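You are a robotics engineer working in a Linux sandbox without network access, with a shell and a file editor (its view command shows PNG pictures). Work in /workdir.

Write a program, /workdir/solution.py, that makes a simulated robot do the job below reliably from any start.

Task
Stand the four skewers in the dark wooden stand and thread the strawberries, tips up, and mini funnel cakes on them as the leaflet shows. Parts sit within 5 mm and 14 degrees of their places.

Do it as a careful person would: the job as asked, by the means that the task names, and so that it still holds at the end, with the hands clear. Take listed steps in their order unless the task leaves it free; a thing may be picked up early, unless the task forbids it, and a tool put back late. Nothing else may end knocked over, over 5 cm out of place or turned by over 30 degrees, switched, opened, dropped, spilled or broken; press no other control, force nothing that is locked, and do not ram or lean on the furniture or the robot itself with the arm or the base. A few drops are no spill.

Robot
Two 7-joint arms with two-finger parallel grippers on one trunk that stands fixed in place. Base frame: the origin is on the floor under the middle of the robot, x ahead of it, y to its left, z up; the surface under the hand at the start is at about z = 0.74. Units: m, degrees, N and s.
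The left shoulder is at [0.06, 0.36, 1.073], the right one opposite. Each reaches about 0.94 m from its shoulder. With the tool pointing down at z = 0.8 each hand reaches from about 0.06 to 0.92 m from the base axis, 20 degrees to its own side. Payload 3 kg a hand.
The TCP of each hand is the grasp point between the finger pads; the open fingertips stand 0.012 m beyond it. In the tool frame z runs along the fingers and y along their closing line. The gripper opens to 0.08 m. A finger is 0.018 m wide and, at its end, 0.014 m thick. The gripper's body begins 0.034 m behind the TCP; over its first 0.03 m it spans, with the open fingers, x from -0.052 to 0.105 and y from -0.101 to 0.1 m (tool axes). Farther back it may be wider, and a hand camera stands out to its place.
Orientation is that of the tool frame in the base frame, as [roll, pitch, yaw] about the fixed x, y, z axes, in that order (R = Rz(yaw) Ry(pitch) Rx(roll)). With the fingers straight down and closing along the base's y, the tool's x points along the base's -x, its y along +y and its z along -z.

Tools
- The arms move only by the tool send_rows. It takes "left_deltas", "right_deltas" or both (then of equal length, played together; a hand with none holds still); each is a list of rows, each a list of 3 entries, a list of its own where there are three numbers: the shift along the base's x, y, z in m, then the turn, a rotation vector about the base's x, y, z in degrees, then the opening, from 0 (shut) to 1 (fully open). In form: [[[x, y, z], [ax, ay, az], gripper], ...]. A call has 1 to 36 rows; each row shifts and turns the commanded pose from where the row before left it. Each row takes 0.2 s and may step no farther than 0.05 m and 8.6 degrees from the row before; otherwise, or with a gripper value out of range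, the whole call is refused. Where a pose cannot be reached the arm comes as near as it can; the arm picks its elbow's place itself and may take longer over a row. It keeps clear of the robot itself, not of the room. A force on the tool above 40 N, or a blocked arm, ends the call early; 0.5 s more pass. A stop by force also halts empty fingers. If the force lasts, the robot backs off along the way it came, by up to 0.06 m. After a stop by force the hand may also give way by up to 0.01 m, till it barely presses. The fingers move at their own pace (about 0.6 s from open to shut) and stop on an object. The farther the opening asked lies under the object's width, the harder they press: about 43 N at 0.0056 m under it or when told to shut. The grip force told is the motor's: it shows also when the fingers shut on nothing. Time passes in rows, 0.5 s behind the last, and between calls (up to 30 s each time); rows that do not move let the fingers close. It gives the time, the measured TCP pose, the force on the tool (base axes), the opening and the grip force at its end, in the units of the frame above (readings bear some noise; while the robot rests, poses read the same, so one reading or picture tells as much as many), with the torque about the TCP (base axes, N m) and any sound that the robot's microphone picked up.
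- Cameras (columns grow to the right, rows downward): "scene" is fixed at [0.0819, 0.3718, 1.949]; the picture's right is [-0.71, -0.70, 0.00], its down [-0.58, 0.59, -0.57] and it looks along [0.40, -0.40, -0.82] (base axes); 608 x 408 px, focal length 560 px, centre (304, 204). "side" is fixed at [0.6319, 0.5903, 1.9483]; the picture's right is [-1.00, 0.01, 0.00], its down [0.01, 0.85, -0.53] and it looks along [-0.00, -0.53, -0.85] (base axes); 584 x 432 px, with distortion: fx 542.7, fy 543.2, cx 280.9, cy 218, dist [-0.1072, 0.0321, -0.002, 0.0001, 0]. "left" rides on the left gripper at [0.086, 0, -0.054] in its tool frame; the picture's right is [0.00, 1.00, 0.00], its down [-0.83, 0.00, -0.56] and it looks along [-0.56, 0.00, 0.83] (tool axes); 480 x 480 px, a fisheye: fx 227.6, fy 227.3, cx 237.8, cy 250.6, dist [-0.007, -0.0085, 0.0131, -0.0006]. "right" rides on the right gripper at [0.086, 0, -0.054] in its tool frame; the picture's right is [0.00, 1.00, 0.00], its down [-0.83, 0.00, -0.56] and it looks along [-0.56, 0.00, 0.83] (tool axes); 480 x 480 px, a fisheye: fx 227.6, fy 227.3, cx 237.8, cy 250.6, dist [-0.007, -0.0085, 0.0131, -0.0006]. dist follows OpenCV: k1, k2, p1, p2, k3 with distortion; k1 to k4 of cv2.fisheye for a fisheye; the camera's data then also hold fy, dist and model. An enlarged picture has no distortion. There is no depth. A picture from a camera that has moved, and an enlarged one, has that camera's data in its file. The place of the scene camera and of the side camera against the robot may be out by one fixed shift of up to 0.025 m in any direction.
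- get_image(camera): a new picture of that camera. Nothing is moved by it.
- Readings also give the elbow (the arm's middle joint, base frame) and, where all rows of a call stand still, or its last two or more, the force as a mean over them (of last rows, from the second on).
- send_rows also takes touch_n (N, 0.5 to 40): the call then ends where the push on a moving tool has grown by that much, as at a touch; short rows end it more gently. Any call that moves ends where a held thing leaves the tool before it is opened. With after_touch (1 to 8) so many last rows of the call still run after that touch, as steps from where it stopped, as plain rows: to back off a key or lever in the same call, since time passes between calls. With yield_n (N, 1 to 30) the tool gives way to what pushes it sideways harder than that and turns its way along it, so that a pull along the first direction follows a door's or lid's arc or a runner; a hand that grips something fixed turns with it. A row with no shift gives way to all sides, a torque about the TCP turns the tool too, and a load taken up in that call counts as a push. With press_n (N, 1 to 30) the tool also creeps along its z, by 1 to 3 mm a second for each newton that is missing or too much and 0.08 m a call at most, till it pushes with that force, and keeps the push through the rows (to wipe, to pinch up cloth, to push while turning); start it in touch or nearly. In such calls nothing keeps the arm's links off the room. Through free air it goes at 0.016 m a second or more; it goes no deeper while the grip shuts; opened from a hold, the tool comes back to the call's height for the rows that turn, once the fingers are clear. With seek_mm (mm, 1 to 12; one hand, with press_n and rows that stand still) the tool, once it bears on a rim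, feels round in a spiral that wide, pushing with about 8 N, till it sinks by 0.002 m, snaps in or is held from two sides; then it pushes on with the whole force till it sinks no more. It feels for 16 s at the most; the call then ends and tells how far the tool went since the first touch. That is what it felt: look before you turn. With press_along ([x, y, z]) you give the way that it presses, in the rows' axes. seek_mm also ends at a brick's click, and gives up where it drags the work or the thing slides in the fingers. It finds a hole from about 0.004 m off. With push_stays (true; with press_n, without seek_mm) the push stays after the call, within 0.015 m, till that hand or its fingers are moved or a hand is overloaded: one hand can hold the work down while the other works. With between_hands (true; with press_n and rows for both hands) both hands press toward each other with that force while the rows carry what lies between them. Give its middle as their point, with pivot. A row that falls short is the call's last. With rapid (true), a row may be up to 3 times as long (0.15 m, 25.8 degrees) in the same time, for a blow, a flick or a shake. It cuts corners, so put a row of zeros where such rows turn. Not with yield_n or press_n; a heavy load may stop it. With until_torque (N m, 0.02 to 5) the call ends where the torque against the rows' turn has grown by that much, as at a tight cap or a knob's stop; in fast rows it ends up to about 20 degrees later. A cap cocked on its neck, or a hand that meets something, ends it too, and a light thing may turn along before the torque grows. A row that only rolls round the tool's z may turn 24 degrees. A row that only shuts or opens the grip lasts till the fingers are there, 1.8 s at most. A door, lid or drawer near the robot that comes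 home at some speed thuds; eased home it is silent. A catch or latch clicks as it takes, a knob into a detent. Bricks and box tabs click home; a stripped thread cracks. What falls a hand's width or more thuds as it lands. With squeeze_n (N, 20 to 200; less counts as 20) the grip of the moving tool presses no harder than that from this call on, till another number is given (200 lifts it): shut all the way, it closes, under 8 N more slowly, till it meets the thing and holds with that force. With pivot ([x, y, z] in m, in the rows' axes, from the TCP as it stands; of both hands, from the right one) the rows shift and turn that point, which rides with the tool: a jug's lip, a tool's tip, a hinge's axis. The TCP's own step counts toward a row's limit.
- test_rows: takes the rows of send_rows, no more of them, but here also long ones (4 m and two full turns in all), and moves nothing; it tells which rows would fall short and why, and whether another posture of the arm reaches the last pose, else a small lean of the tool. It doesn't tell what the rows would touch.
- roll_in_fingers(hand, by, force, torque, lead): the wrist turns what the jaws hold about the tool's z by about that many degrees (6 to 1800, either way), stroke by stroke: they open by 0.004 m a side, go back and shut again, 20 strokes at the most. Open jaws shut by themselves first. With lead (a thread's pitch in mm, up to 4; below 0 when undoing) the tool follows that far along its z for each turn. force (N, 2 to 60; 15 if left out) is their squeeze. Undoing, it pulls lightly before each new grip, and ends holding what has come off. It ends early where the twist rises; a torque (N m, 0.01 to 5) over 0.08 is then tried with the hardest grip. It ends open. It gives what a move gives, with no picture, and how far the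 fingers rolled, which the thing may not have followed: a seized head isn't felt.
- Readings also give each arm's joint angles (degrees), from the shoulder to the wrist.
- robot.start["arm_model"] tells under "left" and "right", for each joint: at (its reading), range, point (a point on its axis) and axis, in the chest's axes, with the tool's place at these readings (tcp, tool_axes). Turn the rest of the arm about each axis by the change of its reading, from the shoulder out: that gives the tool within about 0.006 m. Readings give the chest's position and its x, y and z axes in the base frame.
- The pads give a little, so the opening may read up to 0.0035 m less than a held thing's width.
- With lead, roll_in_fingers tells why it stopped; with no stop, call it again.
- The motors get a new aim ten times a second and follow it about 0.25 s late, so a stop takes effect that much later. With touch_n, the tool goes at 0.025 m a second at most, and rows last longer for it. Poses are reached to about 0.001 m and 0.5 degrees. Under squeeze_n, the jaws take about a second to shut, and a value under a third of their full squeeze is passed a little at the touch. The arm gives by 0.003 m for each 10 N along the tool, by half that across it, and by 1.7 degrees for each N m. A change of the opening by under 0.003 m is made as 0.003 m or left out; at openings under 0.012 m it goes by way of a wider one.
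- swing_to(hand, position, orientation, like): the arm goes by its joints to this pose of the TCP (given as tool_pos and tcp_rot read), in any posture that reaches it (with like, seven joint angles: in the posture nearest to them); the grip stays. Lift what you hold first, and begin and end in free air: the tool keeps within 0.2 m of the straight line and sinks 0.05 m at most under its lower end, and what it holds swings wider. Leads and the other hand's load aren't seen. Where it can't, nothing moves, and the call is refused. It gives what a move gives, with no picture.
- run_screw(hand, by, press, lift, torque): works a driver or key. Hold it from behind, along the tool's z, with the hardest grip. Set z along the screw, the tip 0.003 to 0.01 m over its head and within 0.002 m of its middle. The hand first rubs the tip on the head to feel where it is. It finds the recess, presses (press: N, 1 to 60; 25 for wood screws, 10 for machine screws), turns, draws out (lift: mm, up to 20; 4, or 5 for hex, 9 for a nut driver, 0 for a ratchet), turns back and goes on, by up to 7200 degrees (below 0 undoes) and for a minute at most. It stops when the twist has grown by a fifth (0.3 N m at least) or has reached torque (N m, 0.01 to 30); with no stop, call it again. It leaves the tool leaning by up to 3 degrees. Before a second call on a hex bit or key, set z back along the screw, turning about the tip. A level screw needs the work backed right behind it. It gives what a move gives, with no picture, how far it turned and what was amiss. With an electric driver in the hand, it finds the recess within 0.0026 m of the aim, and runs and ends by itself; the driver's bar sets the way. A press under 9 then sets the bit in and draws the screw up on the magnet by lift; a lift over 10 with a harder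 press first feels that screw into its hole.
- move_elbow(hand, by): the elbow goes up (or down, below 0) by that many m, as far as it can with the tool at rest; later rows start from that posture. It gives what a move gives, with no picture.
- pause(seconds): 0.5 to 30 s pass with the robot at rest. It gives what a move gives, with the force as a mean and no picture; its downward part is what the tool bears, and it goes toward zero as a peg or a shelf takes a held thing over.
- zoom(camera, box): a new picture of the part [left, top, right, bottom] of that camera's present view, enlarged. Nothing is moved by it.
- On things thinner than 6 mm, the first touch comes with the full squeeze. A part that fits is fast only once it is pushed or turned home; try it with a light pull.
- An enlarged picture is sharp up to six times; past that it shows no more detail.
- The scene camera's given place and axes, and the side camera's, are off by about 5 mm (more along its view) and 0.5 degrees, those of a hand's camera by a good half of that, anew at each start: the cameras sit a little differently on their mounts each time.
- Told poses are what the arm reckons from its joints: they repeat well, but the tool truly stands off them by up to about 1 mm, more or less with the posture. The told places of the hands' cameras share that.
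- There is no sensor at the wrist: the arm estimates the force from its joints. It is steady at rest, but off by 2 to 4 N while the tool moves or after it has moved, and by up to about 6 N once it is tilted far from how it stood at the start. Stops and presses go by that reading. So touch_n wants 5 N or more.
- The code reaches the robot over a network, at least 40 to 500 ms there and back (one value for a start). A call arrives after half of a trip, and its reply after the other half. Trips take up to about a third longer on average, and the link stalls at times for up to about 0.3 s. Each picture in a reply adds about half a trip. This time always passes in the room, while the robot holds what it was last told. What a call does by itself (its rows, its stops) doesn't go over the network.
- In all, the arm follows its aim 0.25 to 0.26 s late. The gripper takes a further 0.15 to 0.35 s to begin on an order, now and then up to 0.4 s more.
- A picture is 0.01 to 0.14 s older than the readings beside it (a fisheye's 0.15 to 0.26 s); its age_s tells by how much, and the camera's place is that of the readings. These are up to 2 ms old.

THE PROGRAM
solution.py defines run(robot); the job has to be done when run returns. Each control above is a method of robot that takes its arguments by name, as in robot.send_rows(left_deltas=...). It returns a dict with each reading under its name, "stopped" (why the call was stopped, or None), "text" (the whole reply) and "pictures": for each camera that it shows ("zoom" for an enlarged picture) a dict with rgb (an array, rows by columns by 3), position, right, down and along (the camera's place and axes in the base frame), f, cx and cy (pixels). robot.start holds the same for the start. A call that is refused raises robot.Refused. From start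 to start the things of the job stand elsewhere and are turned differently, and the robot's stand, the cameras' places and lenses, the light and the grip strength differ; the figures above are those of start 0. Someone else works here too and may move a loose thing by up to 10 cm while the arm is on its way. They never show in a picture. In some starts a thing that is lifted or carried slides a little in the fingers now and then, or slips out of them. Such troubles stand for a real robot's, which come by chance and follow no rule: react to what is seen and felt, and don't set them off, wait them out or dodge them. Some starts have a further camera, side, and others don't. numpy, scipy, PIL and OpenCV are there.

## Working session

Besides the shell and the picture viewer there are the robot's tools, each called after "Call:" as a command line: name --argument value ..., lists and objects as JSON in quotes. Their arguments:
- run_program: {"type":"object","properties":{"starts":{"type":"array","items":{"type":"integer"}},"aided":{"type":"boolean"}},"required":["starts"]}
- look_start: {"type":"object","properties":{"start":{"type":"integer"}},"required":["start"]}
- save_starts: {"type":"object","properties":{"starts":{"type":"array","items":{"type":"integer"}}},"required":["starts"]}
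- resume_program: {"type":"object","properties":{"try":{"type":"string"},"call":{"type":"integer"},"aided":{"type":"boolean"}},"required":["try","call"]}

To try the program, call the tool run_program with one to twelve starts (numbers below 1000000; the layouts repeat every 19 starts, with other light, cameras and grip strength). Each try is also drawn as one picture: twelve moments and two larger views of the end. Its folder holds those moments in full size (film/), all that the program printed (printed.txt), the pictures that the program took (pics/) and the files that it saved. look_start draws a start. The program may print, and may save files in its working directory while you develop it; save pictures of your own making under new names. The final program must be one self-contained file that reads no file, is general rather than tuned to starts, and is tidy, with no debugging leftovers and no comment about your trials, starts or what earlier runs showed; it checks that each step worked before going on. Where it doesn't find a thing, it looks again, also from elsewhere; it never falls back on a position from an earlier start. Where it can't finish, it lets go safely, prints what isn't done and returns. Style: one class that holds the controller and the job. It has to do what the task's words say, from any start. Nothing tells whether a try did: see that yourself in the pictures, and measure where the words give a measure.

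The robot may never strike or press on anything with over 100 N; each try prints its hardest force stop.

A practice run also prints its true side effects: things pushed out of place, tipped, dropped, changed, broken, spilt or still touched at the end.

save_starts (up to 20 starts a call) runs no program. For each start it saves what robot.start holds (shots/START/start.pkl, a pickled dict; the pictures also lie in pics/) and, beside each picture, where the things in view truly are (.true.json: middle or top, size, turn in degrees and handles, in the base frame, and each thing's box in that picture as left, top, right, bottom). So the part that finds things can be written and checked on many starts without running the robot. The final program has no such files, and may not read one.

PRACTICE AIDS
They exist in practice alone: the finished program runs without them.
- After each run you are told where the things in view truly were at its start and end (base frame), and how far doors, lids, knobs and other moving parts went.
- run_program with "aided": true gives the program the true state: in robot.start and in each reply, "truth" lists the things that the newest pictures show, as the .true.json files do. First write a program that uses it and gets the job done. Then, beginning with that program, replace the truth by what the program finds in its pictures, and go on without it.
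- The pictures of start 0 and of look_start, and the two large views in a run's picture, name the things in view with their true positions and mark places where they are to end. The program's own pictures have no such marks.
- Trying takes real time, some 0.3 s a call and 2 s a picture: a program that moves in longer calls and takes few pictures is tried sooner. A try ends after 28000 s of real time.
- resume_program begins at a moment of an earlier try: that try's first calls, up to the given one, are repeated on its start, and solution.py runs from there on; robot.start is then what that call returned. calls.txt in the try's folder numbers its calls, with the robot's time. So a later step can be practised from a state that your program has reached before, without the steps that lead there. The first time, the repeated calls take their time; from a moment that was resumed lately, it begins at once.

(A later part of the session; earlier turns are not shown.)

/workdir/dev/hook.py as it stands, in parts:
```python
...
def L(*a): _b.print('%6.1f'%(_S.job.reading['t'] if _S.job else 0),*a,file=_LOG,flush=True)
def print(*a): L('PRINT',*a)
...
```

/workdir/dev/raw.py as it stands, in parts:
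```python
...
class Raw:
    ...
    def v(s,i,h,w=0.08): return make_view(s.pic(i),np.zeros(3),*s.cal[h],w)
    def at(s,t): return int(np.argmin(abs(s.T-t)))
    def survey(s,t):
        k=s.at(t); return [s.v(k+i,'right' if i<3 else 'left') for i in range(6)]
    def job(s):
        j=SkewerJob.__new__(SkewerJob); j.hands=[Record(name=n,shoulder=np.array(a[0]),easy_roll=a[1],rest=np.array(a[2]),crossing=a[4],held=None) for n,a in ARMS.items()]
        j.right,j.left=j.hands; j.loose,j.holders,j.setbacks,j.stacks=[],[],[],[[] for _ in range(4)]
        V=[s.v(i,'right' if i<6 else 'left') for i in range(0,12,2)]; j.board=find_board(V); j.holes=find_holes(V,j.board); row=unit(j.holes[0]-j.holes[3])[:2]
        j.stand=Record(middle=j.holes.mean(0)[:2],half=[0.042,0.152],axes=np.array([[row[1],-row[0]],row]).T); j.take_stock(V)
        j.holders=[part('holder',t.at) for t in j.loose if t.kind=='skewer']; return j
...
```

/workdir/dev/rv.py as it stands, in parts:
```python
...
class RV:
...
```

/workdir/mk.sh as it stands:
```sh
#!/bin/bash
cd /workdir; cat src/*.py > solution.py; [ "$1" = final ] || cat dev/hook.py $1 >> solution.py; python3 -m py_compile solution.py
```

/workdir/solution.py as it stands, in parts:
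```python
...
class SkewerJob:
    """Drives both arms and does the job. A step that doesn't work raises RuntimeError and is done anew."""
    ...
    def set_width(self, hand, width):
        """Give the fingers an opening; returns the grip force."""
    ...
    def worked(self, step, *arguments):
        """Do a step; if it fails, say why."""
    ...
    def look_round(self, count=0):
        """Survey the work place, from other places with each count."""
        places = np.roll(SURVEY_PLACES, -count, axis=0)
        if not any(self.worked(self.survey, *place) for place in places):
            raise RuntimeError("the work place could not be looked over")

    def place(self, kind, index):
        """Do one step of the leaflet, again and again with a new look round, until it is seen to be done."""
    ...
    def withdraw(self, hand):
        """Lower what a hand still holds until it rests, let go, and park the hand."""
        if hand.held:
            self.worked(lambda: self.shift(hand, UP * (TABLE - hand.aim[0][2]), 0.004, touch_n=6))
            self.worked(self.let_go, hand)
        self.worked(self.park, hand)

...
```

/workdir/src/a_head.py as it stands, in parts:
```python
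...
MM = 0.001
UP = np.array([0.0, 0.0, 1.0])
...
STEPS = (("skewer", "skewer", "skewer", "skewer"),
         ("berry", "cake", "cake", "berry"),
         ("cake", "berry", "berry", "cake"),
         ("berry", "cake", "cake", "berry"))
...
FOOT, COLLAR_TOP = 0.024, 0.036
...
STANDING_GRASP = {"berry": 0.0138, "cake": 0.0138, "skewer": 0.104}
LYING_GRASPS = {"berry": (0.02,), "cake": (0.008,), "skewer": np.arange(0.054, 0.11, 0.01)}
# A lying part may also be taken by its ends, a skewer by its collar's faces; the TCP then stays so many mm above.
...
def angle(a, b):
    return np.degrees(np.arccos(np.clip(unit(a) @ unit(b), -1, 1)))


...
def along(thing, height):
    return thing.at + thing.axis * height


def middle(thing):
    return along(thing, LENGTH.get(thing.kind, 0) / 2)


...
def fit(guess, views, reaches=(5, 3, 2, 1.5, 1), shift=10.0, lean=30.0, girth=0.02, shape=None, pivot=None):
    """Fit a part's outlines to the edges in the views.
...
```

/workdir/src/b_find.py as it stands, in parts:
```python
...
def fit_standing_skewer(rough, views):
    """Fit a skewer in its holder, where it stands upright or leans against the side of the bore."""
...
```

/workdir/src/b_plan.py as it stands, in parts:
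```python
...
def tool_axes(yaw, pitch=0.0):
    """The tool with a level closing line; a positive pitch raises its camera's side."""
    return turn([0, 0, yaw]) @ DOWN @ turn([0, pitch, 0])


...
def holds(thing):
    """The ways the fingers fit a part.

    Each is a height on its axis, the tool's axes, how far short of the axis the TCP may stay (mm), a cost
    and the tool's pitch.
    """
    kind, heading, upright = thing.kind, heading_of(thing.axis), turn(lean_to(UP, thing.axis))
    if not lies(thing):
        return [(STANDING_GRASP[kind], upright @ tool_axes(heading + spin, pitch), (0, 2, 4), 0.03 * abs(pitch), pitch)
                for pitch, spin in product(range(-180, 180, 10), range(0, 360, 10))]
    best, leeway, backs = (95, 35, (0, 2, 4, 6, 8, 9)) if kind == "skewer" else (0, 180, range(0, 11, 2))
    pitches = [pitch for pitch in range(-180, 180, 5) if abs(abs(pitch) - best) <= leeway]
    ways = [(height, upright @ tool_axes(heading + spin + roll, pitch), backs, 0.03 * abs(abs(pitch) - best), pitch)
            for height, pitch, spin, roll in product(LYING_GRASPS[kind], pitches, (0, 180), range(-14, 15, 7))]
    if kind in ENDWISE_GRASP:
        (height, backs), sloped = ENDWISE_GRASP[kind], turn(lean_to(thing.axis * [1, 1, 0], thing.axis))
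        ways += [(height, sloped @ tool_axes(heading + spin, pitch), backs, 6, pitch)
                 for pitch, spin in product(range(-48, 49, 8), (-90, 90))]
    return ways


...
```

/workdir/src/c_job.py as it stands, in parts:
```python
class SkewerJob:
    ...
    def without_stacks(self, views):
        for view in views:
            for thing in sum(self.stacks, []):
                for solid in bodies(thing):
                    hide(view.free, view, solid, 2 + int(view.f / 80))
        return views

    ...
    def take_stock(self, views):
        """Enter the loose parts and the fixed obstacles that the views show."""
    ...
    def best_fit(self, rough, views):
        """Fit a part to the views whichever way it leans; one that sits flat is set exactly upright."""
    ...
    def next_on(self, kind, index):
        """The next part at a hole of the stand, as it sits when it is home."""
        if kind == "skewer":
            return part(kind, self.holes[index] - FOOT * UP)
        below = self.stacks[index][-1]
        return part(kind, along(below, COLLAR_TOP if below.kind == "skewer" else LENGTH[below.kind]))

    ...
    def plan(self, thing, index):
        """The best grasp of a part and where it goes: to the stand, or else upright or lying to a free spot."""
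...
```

```bash
cd /workdir; python3 - <<'E'
import sys; sys.path.insert(0,'dev'); from sub import sub
sub('b_plan.py','''        return [(STANDING_GRASP[kind], upright @ tool_axes(heading + spin, pitch), (0, 2, 4), 0.03 * abs(pitch), pitch)
                for pitch, spin in product(range(-180, 180, 10), range(0, 360, 10))]
''','''        tools = [(upright @ tool_axes(heading + spin, pitch), pitch)
                 for pitch, spin in product(range(-180, 180, 10), range(0, 360, 10))]
        return [(STANDING_GRASP[kind], axes, backs, cost + 0.03 * abs(pitch), pitch)
                for (axes, pitch), (backs, cost) in product(tools, STANDING_BACKS)]
''')
sub('a_head.py','''LYING_GRASPS = {''','''# How far (mm) the TCP may stay short of that, and what it costs a plan; a shallow grasp is the last resort.
STANDING_BACKS = (((0, 2, 4), 0), ((5, 6), 7))
LYING_GRASPS = {''')
E
sed -n 38,48p src/a_head.py; cat > dev/t33.py <<'E'
exec(open('/workdir/dev/raw.py').read())
for d in sorted(glob.glob('runs/04[23]_start*')):
    R=Raw(d[5:]); j=R.job(); o=d[5:]+' sur '+' '.join('%.2f'%t.match for t in j.loose if t.kind=='skewer')+' |'
    for th in [t for t in j.loose if t.kind=='skewer']:
        ks=[]
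        for i,c in enumerate(R.C[:70]):
            A=np.array([c['right'],c['down'],c['along']]).T; q=(middle(th)-c['position'])@A; px=q[:2]/q[2]*c['f']+[c['cx'],c['cy']]
            if i>11 and abs(c['position'][2]-1.0245)<.003 and np.abs(px-240).max()<60 and c['f']/q[2]>1800: ks.append(i)
        if len(ks)<3: continue
        V=[R.v(i,'right') for i in ks[:3]]; a=fit(th,V,(3,2,1.5,1),shift=[3,3,1],lean=0.5,girth=0.001,pivot=FOOT); b=fit_standing_skewer(th,V)
        o+=' %.2f'%a.match+('' if abs(b.match-a.match)<1e-6 else '>%.2f/t%.1f/d%.1f'%(b.match,angle(b.axis,UP),np.linalg.norm(along(a,.104)-along(b,.104))*1000))
    print(o,flush=True)
E
python3 dev/t33.py & 
cat > dev/t30.py <<'E'
exec(open('/workdir/dev/raw.py').read())
R=Raw('042_start95'); j=R.job()
for kinds in STEPS[:2]:
    for i,k in enumerate(kinds): j.stacks[i].append(j.next_on(k,i))
j.take_stock(j.without_stacks(R.survey(518))); th=min(j.loose,key=lambda t:np.linalg.norm(t.at[:2]-[.533,.02]))
f=j.best_fit(th,[R.v(i,'right') for i in (146,148,150)]); j.loose=[f]; at=f.at.copy()
for dz in (0,-1,-2,-3,-4):
    f.at=at+UP*dz*MM
    try: p=j.plan(f,1); print(dz,'  plan',p.grasp.hand.name,p.grasp.key,round(p.grasp.cost,1),p.direct)
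    except RuntimeError as e: print(dz,'  ',e)
E
python3 dev/t30.py > tmp/t30.txt; wait; cat tmp/t30.txt; sed -n 20,45p runs/043_start117/calls.txt | tr '\n' ';'
```

```text
# How far (mm) the TCP may stay short of that, and what it costs a plan; a shallow grasp is the last resort.
STANDING_BACKS = (((0, 2, 4), 0), ((5, 6), 7))
LYING_GRASPS = {"berry": (0.02,), "cake": (0.008,), "skewer": np.arange(0.054, 0.11, 0.01)}
# A lying part may also be taken by its ends, a skewer by its collar's faces; the TCP then stays so many mm above.
ENDWISE_GRASP = {"berry": (0.017, (6, 8, 10, 12)), "skewer": (0.03, (18, 19))}
OPEN_WIDTH = {"berry": 0.05, "cake": 0.064, "skewer": 0.02}
# Soft food is felt for with ever narrower openings: the first one, the last one, and the force (N) that holds it.
FEEL = {"berry": (0.0385, 0.031, 0.45), "cake": (0.0535, 0.047, 0.9)}
FIRST_TOUCH = 0.22
# The fingers travel by whole millimetres, and squeeze on if they meet a thing before they have passed the opening
# asked. So on food they are asked for this much more than where they are to land.
042_start100 sur 0.83 0.72 0.59 0.58 | 0.47 0.43
042_start101 sur 0.85 0.72 0.55 0.37 0.18 | 0.51 0.62 0.65
042_start102 sur 0.49 0.43 0.36 0.30 | 0.49 0.60 0.75
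042_start103 sur 0.71 0.60 0.54 0.34 0.11 |
042_start92 sur 0.79 0.73 0.72 0.55 | 0.38 0.58 0.42>0.58/t0.4/d2.9
042_start93 sur 0.78 0.63 0.54 0.47 |
042_start94 sur 0.66 0.60 0.44 0.42 |
042_start95 sur 0.63 0.56 0.54 0.28 0.17 |
042_start96 sur 0.89 0.83 0.67 0.43 |
042_start97 sur 0.64 0.39 0.38 0.35 |
042_start98 sur 0.81 0.69 0.63 0.32 0.17 |
042_start99 sur 0.65 0.42 0.31 0.29 0.15 |
043_start104 sur 0.79 0.71 0.64 0.42 | 0.72
043_start105 sur 0.94 0.88 0.82 0.68 |
043_start106 sur 0.73 0.68 0.57 0.55 |
043_start107 sur 0.86 0.85 0.63 0.54 |
043_start108 sur 0.83 0.78 0.70 0.67 | 0.26
043_start109 sur 0.52 0.47 0.41 0.35 0.06 | 0.28 0.25>0.57/t0.5/d6.6 0.21>0.49/t0.6/d7.8 0.28
043_start110 sur 0.70 0.55 0.53 0.46 |
043_start114 sur 0.61 0.59 0.48 0.38 0.23 | 0.66
043_start117 sur 0.74 0.73 0.65 0.55 |
043_start121 sur 0.66 0.47 0.25 0.23 0.13 |
043_start122 sur 0.95 0.78 0.66 0.57 |
043_start128 sur 0.94 0.84 0.73 0.66 |
0   plan right (0.0138, 10, 4) 3.3 True
-1   plan right (0.0138, 20, 4) 3.6 True
-2   plan right (0.0138, 10, 6) 9.3 True
-3   plan right (0.0138, 20, 6) 9.5 True
-4    there is no free way to take the berry
20 29.7 s send_rows;21 30.1 s zoom;22 30.7 s zoom;23 34.3 s send_rows;24 34.6 s zoom;25 35.2 s zoom;26 37.2 s send_rows;27 37.5 s zoom;28 38.2 s zoom;29 40.1 s send_rows;30 40.5 s zoom;31 41.0 s zoom;32 46.4 s send_rows;33 46.8 s zoom;34 48.9 s send_rows;35 52.0 s send_rows;36 54.0 s send_rows;37 54.4 s zoom;38 56.6 s send_rows;39 58.2 s send_rows;40 59.6 s send_rows;41 61.3 s send_rows;42 65.3 s send_rows;43 65.7 s zoom;44 67.8 s send_rows;45 68.2 s zoom;
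```

```bash
cd /workdir; sed -n 1,22p dev/rv.py | cut -c1-200; cat > dev/t34.py <<'E'
import sys; sys.path.insert(0,'/workdir/dev')
from t8 import *
n=0
for d in sorted(glob.glob('/workdir/runs/041_start*'))[int(sys.argv[1])::2]:
    R=RV(d.split('/')[-1]); done=set(); o=d[-7:]
    for i,k in R.K.items():
        for g,r,a,kw,ids in k['fits']:
            if g['kind']=='skewer' and len(ids)==3 and k['tag']=='measure' and kw.get('pivot')==FOOT and ids[0] not in done:
                done.add(ids[0]); b=fit_standing_skewer(Record(**g),[R.v(x) for x in ids]); r=Record(**r)
                o+=' %.2f'%r.match+('' if abs(b.match-r.match)<0.04 else '>%.2f/t%.1f/d%.1f'%(b.match,angle(b.axis,UP),np.linalg.norm(along(r,.104)-along(b,.104))*1000))
    print(o,flush=True)
E
python3 dev/t34.py 0 & python3 dev/t34.py 1; wait
```

```text
# load views of a run: from rv import *; R=RV('010_start3'); R.v(id); R.show([ids])
import sys; sys.path.insert(0,'/workdir/dev')
from hx import *
np.set_printoptions(precision=1,suppress=True,linewidth=200)
def P(d): t=part(d['kind'],d['at'],d['axis'],d['girth']); t.match=d['match']; return t
class RV:
    def __init__(s,run): s.run=run; s.K={k['id']:k for k in pickle.load(open(f'/workdir/runs/{run}/views.pkl','rb'))}
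    def v(s,i):
        k=s.K[i]; p=dict(k['pic']); p['rgb']=cv2.imdecode(p['rgb'],1); v=make_view(p,*k['args']); v.id=i; v.k=k; return v
    def im(s,i,fits=True):
        v=s.v(i); im=draw(v,[])[::-1,::-1].copy()
        for g,r,a,k,ids in (v.k['fits'] if fits else []):
            for t,c in ((P(g),(255,0,255)),(P(r),(0,255,255))):
                for B in bodies(t,k.get('shape')): cv2.polylines(im,[(cv2.convexHull(project(v,B).astype(np.float32))*16).astype(np.int32)],True,c,1,cv2.LINE_AA,4)
        return im[::-1,::-1]
    def lab(s,i): k=s.K[i]; return f"{s.run[-7:]} {i} {k['tag']} "+' '.join('%.2f'%f[1]['match'] for f in k['fits'][-3:])
if __name__=='__main__':
    ims=[];lab=[];W=300;N=4;fits=True
    for a in sys.argv[1:]:
        if 'start' in a: R=RV(a)
        elif a[0]=='W': W=int(a[1:])
        elif a[0]=='N': N=int(a[1:])
start66 0.52 0.65 0.61 0.66
start64 0.63 0.68 0.58 0.54
start83 0.72 0.69 0.62 0.60
start82 0.45 0.66 0.59 0.67
start84 0.64 0.55 0.69 0.55
start85 0.49 0.60 0.65 0.50
start86 0.62 0.62 0.67 0.70
start87 0.60 0.60 0.45 0.71
start88 0.57 0.67 0.72 0.72
start89 0.62 0.54 0.47 0.50
start90 0.64 0.49 0.54 0.51
start91 0.49 0.55 0.61 0.52
```

```bash
cd /workdir; cat > dev/e42.py <<'E'

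# experiment: lose skewers during the first lift, then finish the skewer stage
_shf=SkewerJob.shift
def _shift(s,hand,by,step=0.02,**k):
    if hand.held and hand.held.kind=='skewer' and step==0.01 and abs(by[2]-0.05)<1e-9 and hand.aim[0][2]>0.84:
        s.lifts+=1
        if s.lifts in s.drops:
            h=s.rng.uniform(0.015,0.055); _shf(s,hand,UP*h+np.r_[s.rng.normal(0,0.0012,2),0]*(h>0.027),0.01)
            held=hand.held; hand.held=None; s.set_width(hand,0.013); L('DROPPED from',h*1000); _shf(s,hand,UP*(0.06-h),0.01); s.set_width(hand,0.0); hand.held=held
            s.robot.pause(seconds=1.0)
            raise RuntimeError('lost')
    return _shf(s,hand,by,step,**k)
SkewerJob.shift=_shift
def _run(s):
    s.rng=np.random.default_rng(int(abs(s.hands[0].aim[0]).sum()*1e5+abs(s.hands[1].aim[0]).sum()*1e6+s.hands[0].lens['position'][0]*1e8))
    s.lifts=0; s.drops=list(1+s.rng.choice(5,2,replace=False)); L('drops',s.drops)
    def go():
        s.look_round()
        for i in range(4): s.place('skewer',i)
    s.worked(go)
    for h in s.hands: s.withdraw(h)
SkewerJob.run=_run
E
./mk.sh dev/e42.py
```

```text
(no output)
```

Call:
run_program --starts '[0,2,3,4,5,6,8,28,33,35]' --aided true

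```text
start 0: the program ran to its end; ended at 392 s after 257 calls; force stops 0; side effects: none; picture: runs/044_start0/film.png
truly, at the start (base frame, m): bamboo skewer middle [0.6, -0.075, 0.818], turned -90.0 degrees; cored strawberry middle [0.533, 0.02, 0.763], turned -136.0 degrees; mini funnel cake middle [0.516, -0.332, 0.748], turned -105.0 degrees; cored strawberry middle [0.621, 0.041, 0.769], turned 99.0 degrees; bamboo skewer middle [0.6, -0.145, 0.818], turned -90.0 degrees; mini funnel cake middle [0.588, -0.445, 0.76], turned -175.0 degrees; cored strawberry middle [0.64, 0.246, 0.769], turned -172.0 degrees; mini funnel cake middle [0.652, -0.533, 0.76], turned -157.0 degrees; bamboo skewer middle [0.6, -0.215, 0.818], turned -90.0 degrees; mini funnel cake middle [0.666, -0.423, 0.76], turned 102.0 degrees; cored strawberry middle [0.842, 0.081, 0.769], turned 72.0 degrees; mini funnel cake middle [0.843, -0.496, 0.76], turned -36.0 degrees; bamboo skewer middle [0.6, -0.285, 0.818], turned -90.0 degrees; cored strawberry middle [0.683, 0.046, 0.769], turned -7.0 degrees; mini funnel cake middle [0.737, -0.597, 0.76], turned -48.0 degrees; cored strawberry middle [0.767, 0.141, 0.769], turned -138.0 degrees
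truly, at the end (base frame, m): bamboo skewer middle [0.74, -0.066, 0.828], turned -67.0 degrees; cored strawberry middle [0.533, 0.02, 0.763], turned -136.0 degrees; mini funnel cake middle [0.516, -0.332, 0.748], turned -105.0 degrees; cored strawberry middle [0.621, 0.041, 0.769], turned 99.0 degrees; bamboo skewer middle [0.739, -0.294, 0.828], turned -131.0 degrees; mini funnel cake middle [0.588, -0.445, 0.76], turned -175.0 degrees; cored strawberry middle [0.64, 0.246, 0.769], turned -172.0 degrees; mini funnel cake middle [0.652, -0.533, 0.76], turned -157.0 degrees; bamboo skewer middle [0.74, -0.142, 0.828], turned -117.0 degrees; mini funnel cake middle [0.666, -0.423, 0.76], turned 102.0 degrees; cored strawberry middle [0.842, 0.081, 0.769], turned 72.0 degrees; mini funnel cake middle [0.843, -0.496, 0.76], turned -36.0 degrees; bamboo skewer middle [0.74, -0.218, 0.828], turned -105.0 degrees; cored strawberry middle [0.683, 0.046, 0.769], turned -7.0 degrees; mini funnel cake middle [0.737, -0.597, 0.76], turned -48.0 degrees; cored strawberry middle [0.767, 0.141, 0.769], turned -138.0 degrees

start 2: the program ran to its end; ended at 321 s after 254 calls; force stops 0; side effects: none; picture: runs/044_start2/film.png
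truly, at the start (base frame, m): bamboo skewer middle [0.55, 0.025, 0.818], turned -90.0 degrees; cored strawberry middle [0.485, 0.178, 0.763], turned 59.0 degrees; mini funnel cake middle [0.463, -0.22, 0.748], turned 159.0 degrees; cored strawberry middle [0.477, 0.082, 0.757], turned -48.0 degrees; bamboo skewer middle [0.55, -0.045, 0.818], turned -90.0 degrees; mini funnel cake middle [0.602, -0.373, 0.76], turned -23.0 degrees; cored strawberry middle [0.603, 0.366, 0.763], turned -56.0 degrees; mini funnel cake middle [0.609, -0.522, 0.756], turned 65.0 degrees; bamboo skewer middle [0.55, -0.115, 0.818], turned -90.0 degrees; mini funnel cake middle [0.72, -0.308, 0.76], turned -100.0 degrees; cored strawberry middle [0.767, 0.326, 0.769], turned -56.0 degrees; mini funnel cake middle [0.774, -0.43, 0.76], turned -64.0 degrees; bamboo skewer middle [0.55, -0.185, 0.818], turned -90.0 degrees; cored strawberry middle [0.624, 0.217, 0.769], turned 155.0 degrees; mini funnel cake middle [0.708, -0.52, 0.757], turned 67.0 degrees; cored strawberry middle [0.7, 0.169, 0.769], turned -17.0 degrees
truly, at the end (base frame, m): bamboo skewer middle [0.69, 0.033, 0.828], turned -61.0 degrees; cored strawberry middle [0.485, 0.178, 0.763], turned 59.0 degrees; mini funnel cake middle [0.463, -0.22, 0.748], turned 159.0 degrees; cored strawberry middle [0.477, 0.082, 0.757], turned -48.0 degrees; bamboo skewer middle [0.69, -0.043, 0.828], turned -82.0 degrees; mini funnel cake middle [0.602, -0.373, 0.76], turned -23.0 degrees; cored strawberry middle [0.603, 0.366, 0.763], turned -57.0 degrees; mini funnel cake middle [0.609, -0.522, 0.756], turned 65.0 degrees; bamboo skewer middle [0.69, -0.119, 0.828], turned -95.0 degrees; mini funnel cake middle [0.72, -0.308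, 0.76], turned -100.0 degrees; cored strawberry middle [0.767, 0.326, 0.769], turned -56.0 degrees; mini funnel cake middle [0.774, -0.43, 0.76], turned -64.0 degrees; bamboo skewer middle [0.69, -0.195, 0.828], turned -159.0 degrees; cored strawberry middle [0.624, 0.217, 0.769], turned 155.0 degrees; mini funnel cake middle [0.708, -0.52, 0.757], turned 67.0 degrees; cored strawberry middle [0.7, 0.169, 0.769], turned -17.0 degrees

start 3: the program ran to its end; ended at 334 s after 259 calls; force stops 0; side effects: none; picture: runs/044_start3/film.png
truly, at the start (base frame, m): bamboo skewer middle [0.55, 0.075, 0.818], turned -90.0 degrees; cored strawberry middle [0.592, 0.445, 0.756], turned -7.0 degrees; mini funnel cake middle [0.472, -0.238, 0.748], turned 162.0 degrees; cored strawberry middle [0.558, 0.166, 0.769], turned -137.0 degrees; bamboo skewer middle [0.55, 0.005, 0.818], turned -90.0 degrees; mini funnel cake middle [0.573, -0.35, 0.76], turned -94.0 degrees; cored strawberry middle [0.582, 0.29, 0.769], turned 159.0 degrees; mini funnel cake middle [0.592, -0.487, 0.748], turned -79.0 degrees; bamboo skewer middle [0.55, -0.065, 0.818], turned -90.0 degrees; mini funnel cake middle [0.608, -0.246, 0.76], turned 80.0 degrees; cored strawberry middle [0.733, 0.371, 0.769], turned 167.0 degrees; mini funnel cake middle [0.78, -0.38, 0.76], turned 33.0 degrees; bamboo skewer middle [0.55, -0.135, 0.818], turned -90.0 degrees; cored strawberry middle [0.652, 0.308, 0.769], turned 33.0 degrees; mini funnel cake middle [0.78, -0.273, 0.76], turned -48.0 degrees; cored strawberry middle [0.659, 0.38, 0.769], turned 17.0 degrees
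truly, at the end (base frame, m): bamboo skewer middle [0.69, 0.085, 0.828], turned -96.0 degrees; cored strawberry middle [0.592, 0.445, 0.756], turned -7.0 degrees; mini funnel cake middle [0.472, -0.238, 0.748], turned 162.0 degrees; cored strawberry middle [0.558, 0.166, 0.769], turned -137.0 degrees; bamboo skewer middle [0.69, -0.144, 0.828], turned -137.0 degrees; mini funnel cake middle [0.573, -0.35, 0.76], turned -94.0 degrees; cored strawberry middle [0.582, 0.29, 0.769], turned 159.0 degrees; mini funnel cake middle [0.592, -0.487, 0.748], turned -79.0 degrees; bamboo skewer middle [0.69, 0.008, 0.828], turned -82.0 degrees; mini funnel cake middle [0.608, -0.246, 0.76], turned 80.0 degrees; cored strawberry middle [0.733, 0.371, 0.769], turned 167.0 degrees; mini funnel cake middle [0.78, -0.38, 0.76], turned 33.0 degrees; bamboo skewer middle [0.69, -0.067, 0.828], turned -95.0 degrees; cored strawberry middle [0.652, 0.308, 0.769], turned 33.0 degrees; mini funnel cake middle [0.78, -0.273, 0.76], turned -48.0 degrees; cored strawberry middle [0.659, 0.38, 0.769], turned 17.0 degrees

start 4: the program ran to its end; ended at 419 s after 250 calls; force stops 0; side effects: none; picture: runs/044_start4/film.png
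truly, at the start (base frame, m): bamboo skewer middle [0.6, 0.025, 0.818], turned -90.0 degrees; cored strawberry middle [0.646, 0.238, 0.769], turned 170.0 degrees; mini funnel cake middle [0.578, -0.289, 0.76], turned 28.0 degrees; cored strawberry middle [0.52, 0.162, 0.757], turned -179.0 degrees; bamboo skewer middle [0.6, -0.045, 0.818], turned -90.0 degrees; mini funnel cake middle [0.652, -0.373, 0.76], turned -23.0 degrees; cored strawberry middle [0.566, 0.098, 0.769], turned -132.0 degrees; mini funnel cake middle [0.648, -0.474, 0.76], turned -90.0 degrees; bamboo skewer middle [0.6, -0.115, 0.818], turned -90.0 degrees; mini funnel cake middle [0.831, -0.359, 0.76], turned 70.0 degrees; cored strawberry middle [0.667, 0.303, 0.769], turned -28.0 degrees; mini funnel cake middle [0.74, -0.349, 0.76], turned -166.0 degrees; bamboo skewer middle [0.6, -0.185, 0.818], turned -90.0 degrees; cored strawberry middle [0.767, 0.175, 0.769], turned -101.0 degrees; mini funnel cake middle [0.772, -0.485, 0.76], turned 71.0 degrees; cored strawberry middle [0.789, 0.275, 0.769], turned 0.0 degrees
truly, at the end (base frame, m): bamboo skewer middle [0.74, 0.034, 0.828], turned -115.0 degrees; cored strawberry middle [0.646, 0.238, 0.769], turned 170.0 degrees; mini funnel cake middle [0.578, -0.289, 0.76], turned 28.0 degrees; cored strawberry middle [0.52, 0.162, 0.757], turned -179.0 degrees; bamboo skewer middle [0.74, -0.194, 0.828], turned -99.0 degrees; mini funnel cake middle [0.652, -0.373, 0.76], turned -23.0 degrees; cored strawberry middle [0.566, 0.098, 0.769], turned -132.0 degrees; mini funnel cake middle [0.648, -0.474, 0.76], turned -90.0 degrees; bamboo skewer middle [0.74, -0.118, 0.828], turned -45.0 degrees; mini funnel cake middle [0.831, -0.359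, 0.76], turned 70.0 degrees; cored strawberry middle [0.667, 0.303, 0.769], turned -28.0 degrees; mini funnel cake middle [0.74, -0.349, 0.76], turned -166.0 degrees; bamboo skewer middle [0.74, -0.042, 0.828], turned -65.0 degrees; cored strawberry middle [0.767, 0.175, 0.769], turned -101.0 degrees; mini funnel cake middle [0.772, -0.485, 0.76], turned 71.0 degrees; cored strawberry middle [0.789, 0.275, 0.769], turned 0.0 degrees

start 5: the program ran to its end; ended at 334 s after 253 calls; force stops 0; side effects: none; picture: runs/044_start5/film.png
truly, at the start (base frame, m): bamboo skewer middle [0.55, -0.025, 0.818], turned -90.0 degrees; cored strawberry middle [0.477, 0.129, 0.757], turned 139.0 degrees; mini funnel cake middle [0.472, -0.276, 0.748], turned -26.0 degrees; cored strawberry middle [0.525, 0.043, 0.769], turned 49.0 degrees; bamboo skewer middle [0.55, -0.095, 0.818], turned -90.0 degrees; mini funnel cake middle [0.574, -0.404, 0.76], turned -3.0 degrees; cored strawberry middle [0.596, 0.146, 0.769], turned 84.0 degrees; mini funnel cake middle [0.596, -0.555, 0.76], turned 159.0 degrees; bamboo skewer middle [0.55, -0.165, 0.818], turned -90.0 degrees; mini funnel cake middle [0.777, -0.443, 0.76], turned 3.0 degrees; cored strawberry middle [0.697, 0.091, 0.769], turned 111.0 degrees; mini funnel cake middle [0.7, -0.402, 0.76], turned 89.0 degrees; bamboo skewer middle [0.55, -0.235, 0.818], turned -90.0 degrees; cored strawberry middle [0.618, 0.075, 0.769], turned 57.0 degrees; mini funnel cake middle [0.794, -0.353, 0.76], turned 90.0 degrees; cored strawberry middle [0.779, 0.195, 0.769], turned 52.0 degrees
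truly, at the end (base frame, m): bamboo skewer middle [0.69, -0.244, 0.828], turned -149.0 degrees; cored strawberry middle [0.477, 0.129, 0.757], turned 139.0 degrees; mini funnel cake middle [0.472, -0.276, 0.748], turned -26.0 degrees; cored strawberry middle [0.525, 0.043, 0.769], turned 49.0 degrees; bamboo skewer middle [0.69, -0.168, 0.828], turned -49.0 degrees; mini funnel cake middle [0.574, -0.404, 0.76], turned -3.0 degrees; cored strawberry middle [0.596, 0.146, 0.769], turned 84.0 degrees; mini funnel cake middle [0.596, -0.555, 0.76], turned 159.0 degrees; bamboo skewer middle [0.69, -0.016, 0.828], turned -53.0 degrees; mini funnel cake middle [0.777, -0.443, 0.76], turned 3.0 degrees; cored strawberry middle [0.697, 0.091, 0.769], turned 111.0 degrees; mini funnel cake middle [0.7, -0.402, 0.76], turned 89.0 degrees; bamboo skewer middle [0.69, -0.092, 0.828], turned -53.0 degrees; cored strawberry middle [0.618, 0.075, 0.769], turned 57.0 degrees; mini funnel cake middle [0.794, -0.353, 0.76], turned 90.0 degrees; cored strawberry middle [0.779, 0.195, 0.769], turned 52.0 degrees

start 6: the program ran to its end; ended at 384 s after 256 calls; force stops 0; side effects: none; picture: runs/044_start6/film.png
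truly, at the start (base frame, m): bamboo skewer middle [0.55, 0.025, 0.818], turned -90.0 degrees; cored strawberry middle [0.588, 0.297, 0.769], turned -175.0 degrees; mini funnel cake middle [0.579, -0.267, 0.76], turned 159.0 degrees; cored strawberry middle [0.471, 0.107, 0.757], turned -102.0 degrees; bamboo skewer middle [0.55, -0.045, 0.818], turned -90.0 degrees; mini funnel cake middle [0.602, -0.373, 0.76], turned -23.0 degrees; cored strawberry middle [0.531, 0.135, 0.769], turned 114.0 degrees; mini funnel cake middle [0.595, -0.451, 0.76], turned 44.0 degrees; bamboo skewer middle [0.55, -0.115, 0.818], turned -90.0 degrees; mini funnel cake middle [0.779, -0.307, 0.76], turned 59.0 degrees; cored strawberry middle [0.76, 0.171, 0.769], turned -17.0 degrees; mini funnel cake middle [0.69, -0.379, 0.76], turned 178.0 degrees; bamboo skewer middle [0.55, -0.185, 0.818], turned -90.0 degrees; cored strawberry middle [0.675, 0.222, 0.769], turned 57.0 degrees; mini funnel cake middle [0.744, -0.457, 0.76], turned 105.0 degrees; cored strawberry middle [0.681, 0.336, 0.769], turned -172.0 degrees
truly, at the end (base frame, m): bamboo skewer middle [0.69, 0.034, 0.828], turned -115.0 degrees; cored strawberry middle [0.588, 0.297, 0.769], turned -175.0 degrees; mini funnel cake middle [0.579, -0.267, 0.76], turned 159.0 degrees; cored strawberry middle [0.471, 0.107, 0.757], turned -102.0 degrees; bamboo skewer middle [0.69, -0.042, 0.828], turned -111.0 degrees; mini funnel cake middle [0.602, -0.373, 0.76], turned -23.0 degrees; cored strawberry middle [0.531, 0.135, 0.769], turned 114.0 degrees; mini funnel cake middle [0.595, -0.451, 0.76], turned 44.0 degrees; bamboo skewer middle [0.69, -0.118, 0.828], turned -111.0 degrees; mini funnel cake middle [0.779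, -0.307, 0.76], turned 59.0 degrees; cored strawberry middle [0.76, 0.171, 0.769], turned -17.0 degrees; mini funnel cake middle [0.69, -0.379, 0.76], turned 178.0 degrees; bamboo skewer middle [0.69, -0.194, 0.828], turned -105.0 degrees; cored strawberry middle [0.675, 0.222, 0.769], turned 57.0 degrees; mini funnel cake middle [0.744, -0.457, 0.76], turned 105.0 degrees; cored strawberry middle [0.681, 0.336, 0.769], turned -172.0 degrees

start 8: the program ran to its end; ended at 310 s after 252 calls; force stops 0; side effects: none; picture: runs/044_start8/film.png
truly, at the start (base frame, m): bamboo skewer middle [0.55, -0.125, 0.818], turned -90.0 degrees; cored strawberry middle [0.604, 0.079, 0.769], turned 176.0 degrees; mini funnel cake middle [0.507, -0.441, 0.76], turned -32.0 degrees; cored strawberry middle [0.457, -0.011, 0.756], turned -100.0 degrees; bamboo skewer middle [0.55, -0.195, 0.818], turned -90.0 degrees; mini funnel cake middle [0.556, -0.516, 0.76], turned -90.0 degrees; cored strawberry middle [0.601, 0.181, 0.769], turned 134.0 degrees; mini funnel cake middle [0.582, -0.675, 0.755], turned 55.0 degrees; bamboo skewer middle [0.55, -0.265, 0.818], turned -90.0 degrees; mini funnel cake middle [0.684, -0.512, 0.76], turned 126.0 degrees; cored strawberry middle [0.629, 0.024, 0.769], turned 170.0 degrees; mini funnel cake middle [0.788, -0.54, 0.76], turned 31.0 degrees; bamboo skewer middle [0.55, -0.335, 0.818], turned -90.0 degrees; cored strawberry middle [0.79, 0.029, 0.769], turned -150.0 degrees; mini funnel cake middle [0.724, -0.622, 0.76], turned 163.0 degrees; cored strawberry middle [0.69, 0.087, 0.769], turned 50.0 degrees
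truly, at the end (base frame, m): bamboo skewer middle [0.69, -0.116, 0.828], turned -73.0 degrees; cored strawberry middle [0.604, 0.079, 0.769], turned 176.0 degrees; mini funnel cake middle [0.507, -0.441, 0.76], turned -32.0 degrees; cored strawberry middle [0.457, -0.011, 0.756], turned -100.0 degrees; bamboo skewer middle [0.69, -0.192, 0.828], turned -64.0 degrees; mini funnel cake middle [0.556, -0.516, 0.76], turned -90.0 degrees; cored strawberry middle [0.601, 0.181, 0.769], turned 134.0 degrees; mini funnel cake middle [0.582, -0.675, 0.755], turned 55.0 degrees; bamboo skewer middle [0.69, -0.268, 0.828], turned -71.0 degrees; mini funnel cake middle [0.684, -0.512, 0.76], turned 126.0 degrees; cored strawberry middle [0.629, 0.024, 0.769], turned 170.0 degrees; mini funnel cake middle [0.788, -0.54, 0.76], turned 31.0 degrees; bamboo skewer middle [0.69, -0.344, 0.828], turned -62.0 degrees; cored strawberry middle [0.79, 0.029, 0.769], turned -150.0 degrees; mini funnel cake middle [0.724, -0.622, 0.76], turned 163.0 degrees; cored strawberry middle [0.69, 0.087, 0.769], turned 50.0 degrees

start 28: the program ran to its end; ended at 551 s after 383 calls; force stops 0; side effects: none; picture: runs/044_start28/film.png
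truly, at the start (base frame, m): bamboo skewer middle [0.55, -0.075, 0.818], turned -90.0 degrees; cored strawberry middle [0.602, 0.096, 0.769], turned 47.0 degrees; mini funnel cake middle [0.494, -0.364, 0.758], turned 4.0 degrees; cored strawberry middle [0.454, -0.013, 0.757], turned -27.0 degrees; bamboo skewer middle [0.55, -0.145, 0.818], turned -90.0 degrees; mini funnel cake middle [0.496, -0.453, 0.759], turned -13.0 degrees; cored strawberry middle [0.577, 0.01, 0.769], turned 145.0 degrees; mini funnel cake middle [0.555, -0.599, 0.76], turned -150.0 degrees; bamboo skewer middle [0.55, -0.215, 0.818], turned -90.0 degrees; mini funnel cake middle [0.769, -0.402, 0.76], turned 28.0 degrees; cored strawberry middle [0.696, 0.191, 0.769], turned -170.0 degrees; mini funnel cake middle [0.733, -0.621, 0.756], turned -54.0 degrees; bamboo skewer middle [0.55, -0.285, 0.818], turned -90.0 degrees; cored strawberry middle [0.64, 0.177, 0.769], turned -87.0 degrees; mini funnel cake middle [0.783, -0.498, 0.76], turned 44.0 degrees; cored strawberry middle [0.786, 0.235, 0.769], turned 88.0 degrees
truly, at the end (base frame, m): bamboo skewer middle [0.69, -0.066, 0.828], turned -104.0 degrees; cored strawberry middle [0.602, 0.096, 0.769], turned 47.0 degrees; mini funnel cake middle [0.494, -0.364, 0.758], turned 4.0 degrees; cored strawberry middle [0.454, -0.013, 0.757], turned -27.0 degrees; bamboo skewer middle [0.69, -0.294, 0.828], turned -161.0 degrees; mini funnel cake middle [0.496, -0.453, 0.759], turned -13.0 degrees; cored strawberry middle [0.577, 0.01, 0.769], turned 145.0 degrees; mini funnel cake middle [0.555, -0.599, 0.76], turned -150.0 degrees; bamboo skewer middle [0.69, -0.218, 0.828], turned -75.0 degrees; mini funnel cake middle [0.769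, -0.402, 0.76], turned 28.0 degrees; cored strawberry middle [0.696, 0.191, 0.769], turned -170.0 degrees; mini funnel cake middle [0.733, -0.622, 0.756], turned -54.0 degrees; bamboo skewer middle [0.69, -0.142, 0.828], turned 165.0 degrees; cored strawberry middle [0.64, 0.177, 0.769], turned -87.0 degrees; mini funnel cake middle [0.783, -0.498, 0.76], turned 44.0 degrees; cored strawberry middle [0.786, 0.235, 0.769], turned 88.0 degrees

start 33: the program ran to its end; ended at 340 s after 257 calls; force stops 0; side effects: none; picture: runs/044_start33/film.png
truly, at the start (base frame, m): bamboo skewer middle [0.55, 0.075, 0.818], turned -90.0 degrees; cored strawberry middle [0.594, 0.443, 0.756], turned -35.0 degrees; mini funnel cake middle [0.559, -0.214, 0.76], turned 30.0 degrees; cored strawberry middle [0.52, 0.136, 0.769], turned 70.0 degrees; bamboo skewer middle [0.55, 0.005, 0.818], turned -90.0 degrees; mini funnel cake middle [0.582, -0.36, 0.76], turned -13.0 degrees; cored strawberry middle [0.57, 0.194, 0.769], turned 90.0 degrees; mini funnel cake middle [0.605, -0.449, 0.76], turned -120.0 degrees; bamboo skewer middle [0.55, -0.065, 0.818], turned -90.0 degrees; mini funnel cake middle [0.785, -0.284, 0.76], turned -2.0 degrees; cored strawberry middle [0.679, 0.231, 0.769], turned -147.0 degrees; mini funnel cake middle [0.725, -0.356, 0.76], turned -105.0 degrees; bamboo skewer middle [0.55, -0.135, 0.818], turned -90.0 degrees; cored strawberry middle [0.774, 0.215, 0.769], turned 143.0 degrees; mini funnel cake middle [0.783, -0.449, 0.76], turned -55.0 degrees; cored strawberry middle [0.687, 0.298, 0.769], turned -44.0 degrees
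truly, at the end (base frame, m): bamboo skewer middle [0.69, -0.144, 0.828], turned -139.0 degrees; cored strawberry middle [0.594, 0.443, 0.756], turned -35.0 degrees; mini funnel cake middle [0.559, -0.214, 0.76], turned 30.0 degrees; cored strawberry middle [0.52, 0.136, 0.769], turned 70.0 degrees; bamboo skewer middle [0.69, 0.084, 0.828], turned -115.0 degrees; mini funnel cake middle [0.582, -0.36, 0.76], turned -13.0 degrees; cored strawberry middle [0.57, 0.194, 0.769], turned 90.0 degrees; mini funnel cake middle [0.605, -0.449, 0.76], turned -120.0 degrees; bamboo skewer middle [0.69, 0.008, 0.828], turned -78.0 degrees; mini funnel cake middle [0.785, -0.284, 0.76], turned -2.0 degrees; cored strawberry middle [0.679, 0.231, 0.769], turned -147.0 degrees; mini funnel cake middle [0.725, -0.356, 0.76], turned -105.0 degrees; bamboo skewer middle [0.69, -0.068, 0.828], turned -76.0 degrees; cored strawberry middle [0.774, 0.215, 0.769], turned 143.0 degrees; mini funnel cake middle [0.783, -0.449, 0.76], turned -55.0 degrees; cored strawberry middle [0.687, 0.298, 0.769], turned -44.0 degrees

start 35: the program ran to its end; ended at 449 s after 294 calls; force stops 0; side effects: none; picture: runs/044_start35/film.png
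truly, at the start (base frame, m): bamboo skewer middle [0.55, 0.075, 0.818], turned -90.0 degrees; cored strawberry middle [0.485, 0.115, 0.763], turned 62.0 degrees; mini funnel cake middle [0.494, -0.199, 0.758], turned -3.0 degrees; cored strawberry middle [0.478, 0.232, 0.757], turned 141.0 degrees; bamboo skewer middle [0.55, 0.005, 0.818], turned -90.0 degrees; mini funnel cake middle [0.575, -0.314, 0.76], turned 71.0 degrees; cored strawberry middle [0.582, 0.36, 0.769], turned -12.0 degrees; mini funnel cake middle [0.585, -0.465, 0.758], turned -116.0 degrees; bamboo skewer middle [0.55, -0.065, 0.818], turned -90.0 degrees; mini funnel cake middle [0.764, -0.301, 0.76], turned 163.0 degrees; cored strawberry middle [0.726, 0.211, 0.769], turned 87.0 degrees; mini funnel cake middle [0.677, -0.284, 0.76], turned -27.0 degrees; bamboo skewer middle [0.55, -0.135, 0.818], turned -90.0 degrees; cored strawberry middle [0.757, 0.282, 0.769], turned 93.0 degrees; mini funnel cake middle [0.722, -0.451, 0.76], turned -85.0 degrees; cored strawberry middle [0.625, 0.274, 0.769], turned 2.0 degrees
truly, at the end (base frame, m): bamboo skewer middle [0.69, 0.085, 0.828], turned -65.0 degrees; cored strawberry middle [0.485, 0.115, 0.763], turned 62.0 degrees; mini funnel cake middle [0.494, -0.199, 0.758], turned -3.0 degrees; cored strawberry middle [0.478, 0.232, 0.757], turned 141.0 degrees; bamboo skewer middle [0.69, -0.144, 0.828], turned -147.0 degrees; mini funnel cake middle [0.575, -0.314, 0.76], turned 71.0 degrees; cored strawberry middle [0.582, 0.36, 0.769], turned -12.0 degrees; mini funnel cake middle [0.585, -0.465, 0.758], turned -115.0 degrees; bamboo skewer middle [0.69, 0.008, 0.828], turned -68.0 degrees; mini funnel cake middle [0.764, -0.301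, 0.76], turned 163.0 degrees; cored strawberry middle [0.726, 0.211, 0.769], turned 87.0 degrees; mini funnel cake middle [0.677, -0.284, 0.76], turned -27.0 degrees; bamboo skewer middle [0.69, -0.068, 0.828], turned -71.0 degrees; cored strawberry middle [0.757, 0.282, 0.769], turned 93.0 degrees; mini funnel cake middle [0.722, -0.451, 0.76], turned -85.0 degrees; cored strawberry middle [0.625, 0.274, 0.769], turned 2.0 degrees
```

```bash
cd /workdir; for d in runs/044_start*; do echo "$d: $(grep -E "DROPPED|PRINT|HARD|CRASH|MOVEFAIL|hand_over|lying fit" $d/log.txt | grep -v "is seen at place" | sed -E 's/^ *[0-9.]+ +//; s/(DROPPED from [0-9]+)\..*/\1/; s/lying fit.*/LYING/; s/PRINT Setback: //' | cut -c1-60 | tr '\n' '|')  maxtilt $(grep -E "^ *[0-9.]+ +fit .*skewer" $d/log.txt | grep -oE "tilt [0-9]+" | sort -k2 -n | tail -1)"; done
```

```text
runs/044_start0: DROPPED from 17|lost|DROPPED from 16|lost|  maxtilt tilt 0
runs/044_start2: DROPPED from 45|lost|DROPPED from 33|lost|  maxtilt tilt 6
runs/044_start28: DROPPED from 37|lost|DROPPED from 29|lost|MOVEFAIL right [ 689.6 -143.4  920.2] (array([ 0.3, -0.2,  0|the right arm stopped: stopped in row 5 (right hand): the he|LYING|LYING|hand_over |LYING|the skewer is not clearly where it was seen|  maxtilt tilt 97
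runs/044_start3: DROPPED from 52|lost|DROPPED from 22|lost|  maxtilt tilt 0
runs/044_start33: DROPPED from 20|lost|DROPPED from 16|lost|  maxtilt tilt 0
runs/044_start35: DROPPED from 15|lost|DROPPED from 27|lost|LYING|the skewer is not clearly where it was seen|  maxtilt tilt 3
runs/044_start4: DROPPED from 46|lost|DROPPED from 50|lost|  maxtilt tilt 3
runs/044_start5: DROPPED from 32|lost|DROPPED from 40|lost|  maxtilt tilt 4
runs/044_start6: DROPPED from 35|lost|DROPPED from 45|lost|  maxtilt tilt 6
runs/044_start8: DROPPED from 48|lost|DROPPED from 20|lost|  maxtilt tilt 0
```

```bash
cd /workdir; ./mk.sh final; cp solution.py tmp/sol_045.py; rm -rf tmp/src_045; cp -r src tmp/src_045; awk 'length>120' solution.py; grep -c "" solution.py; tail -5 solution.py; grep -n -i -E "truth|pickle|open\(|debug|trial" solution.py
```

```text
1432
                print(f"Not done at place {index + 1} from the left: {', '.join(missing)}")


def run(robot):
    SkewerJob(robot).run()
```

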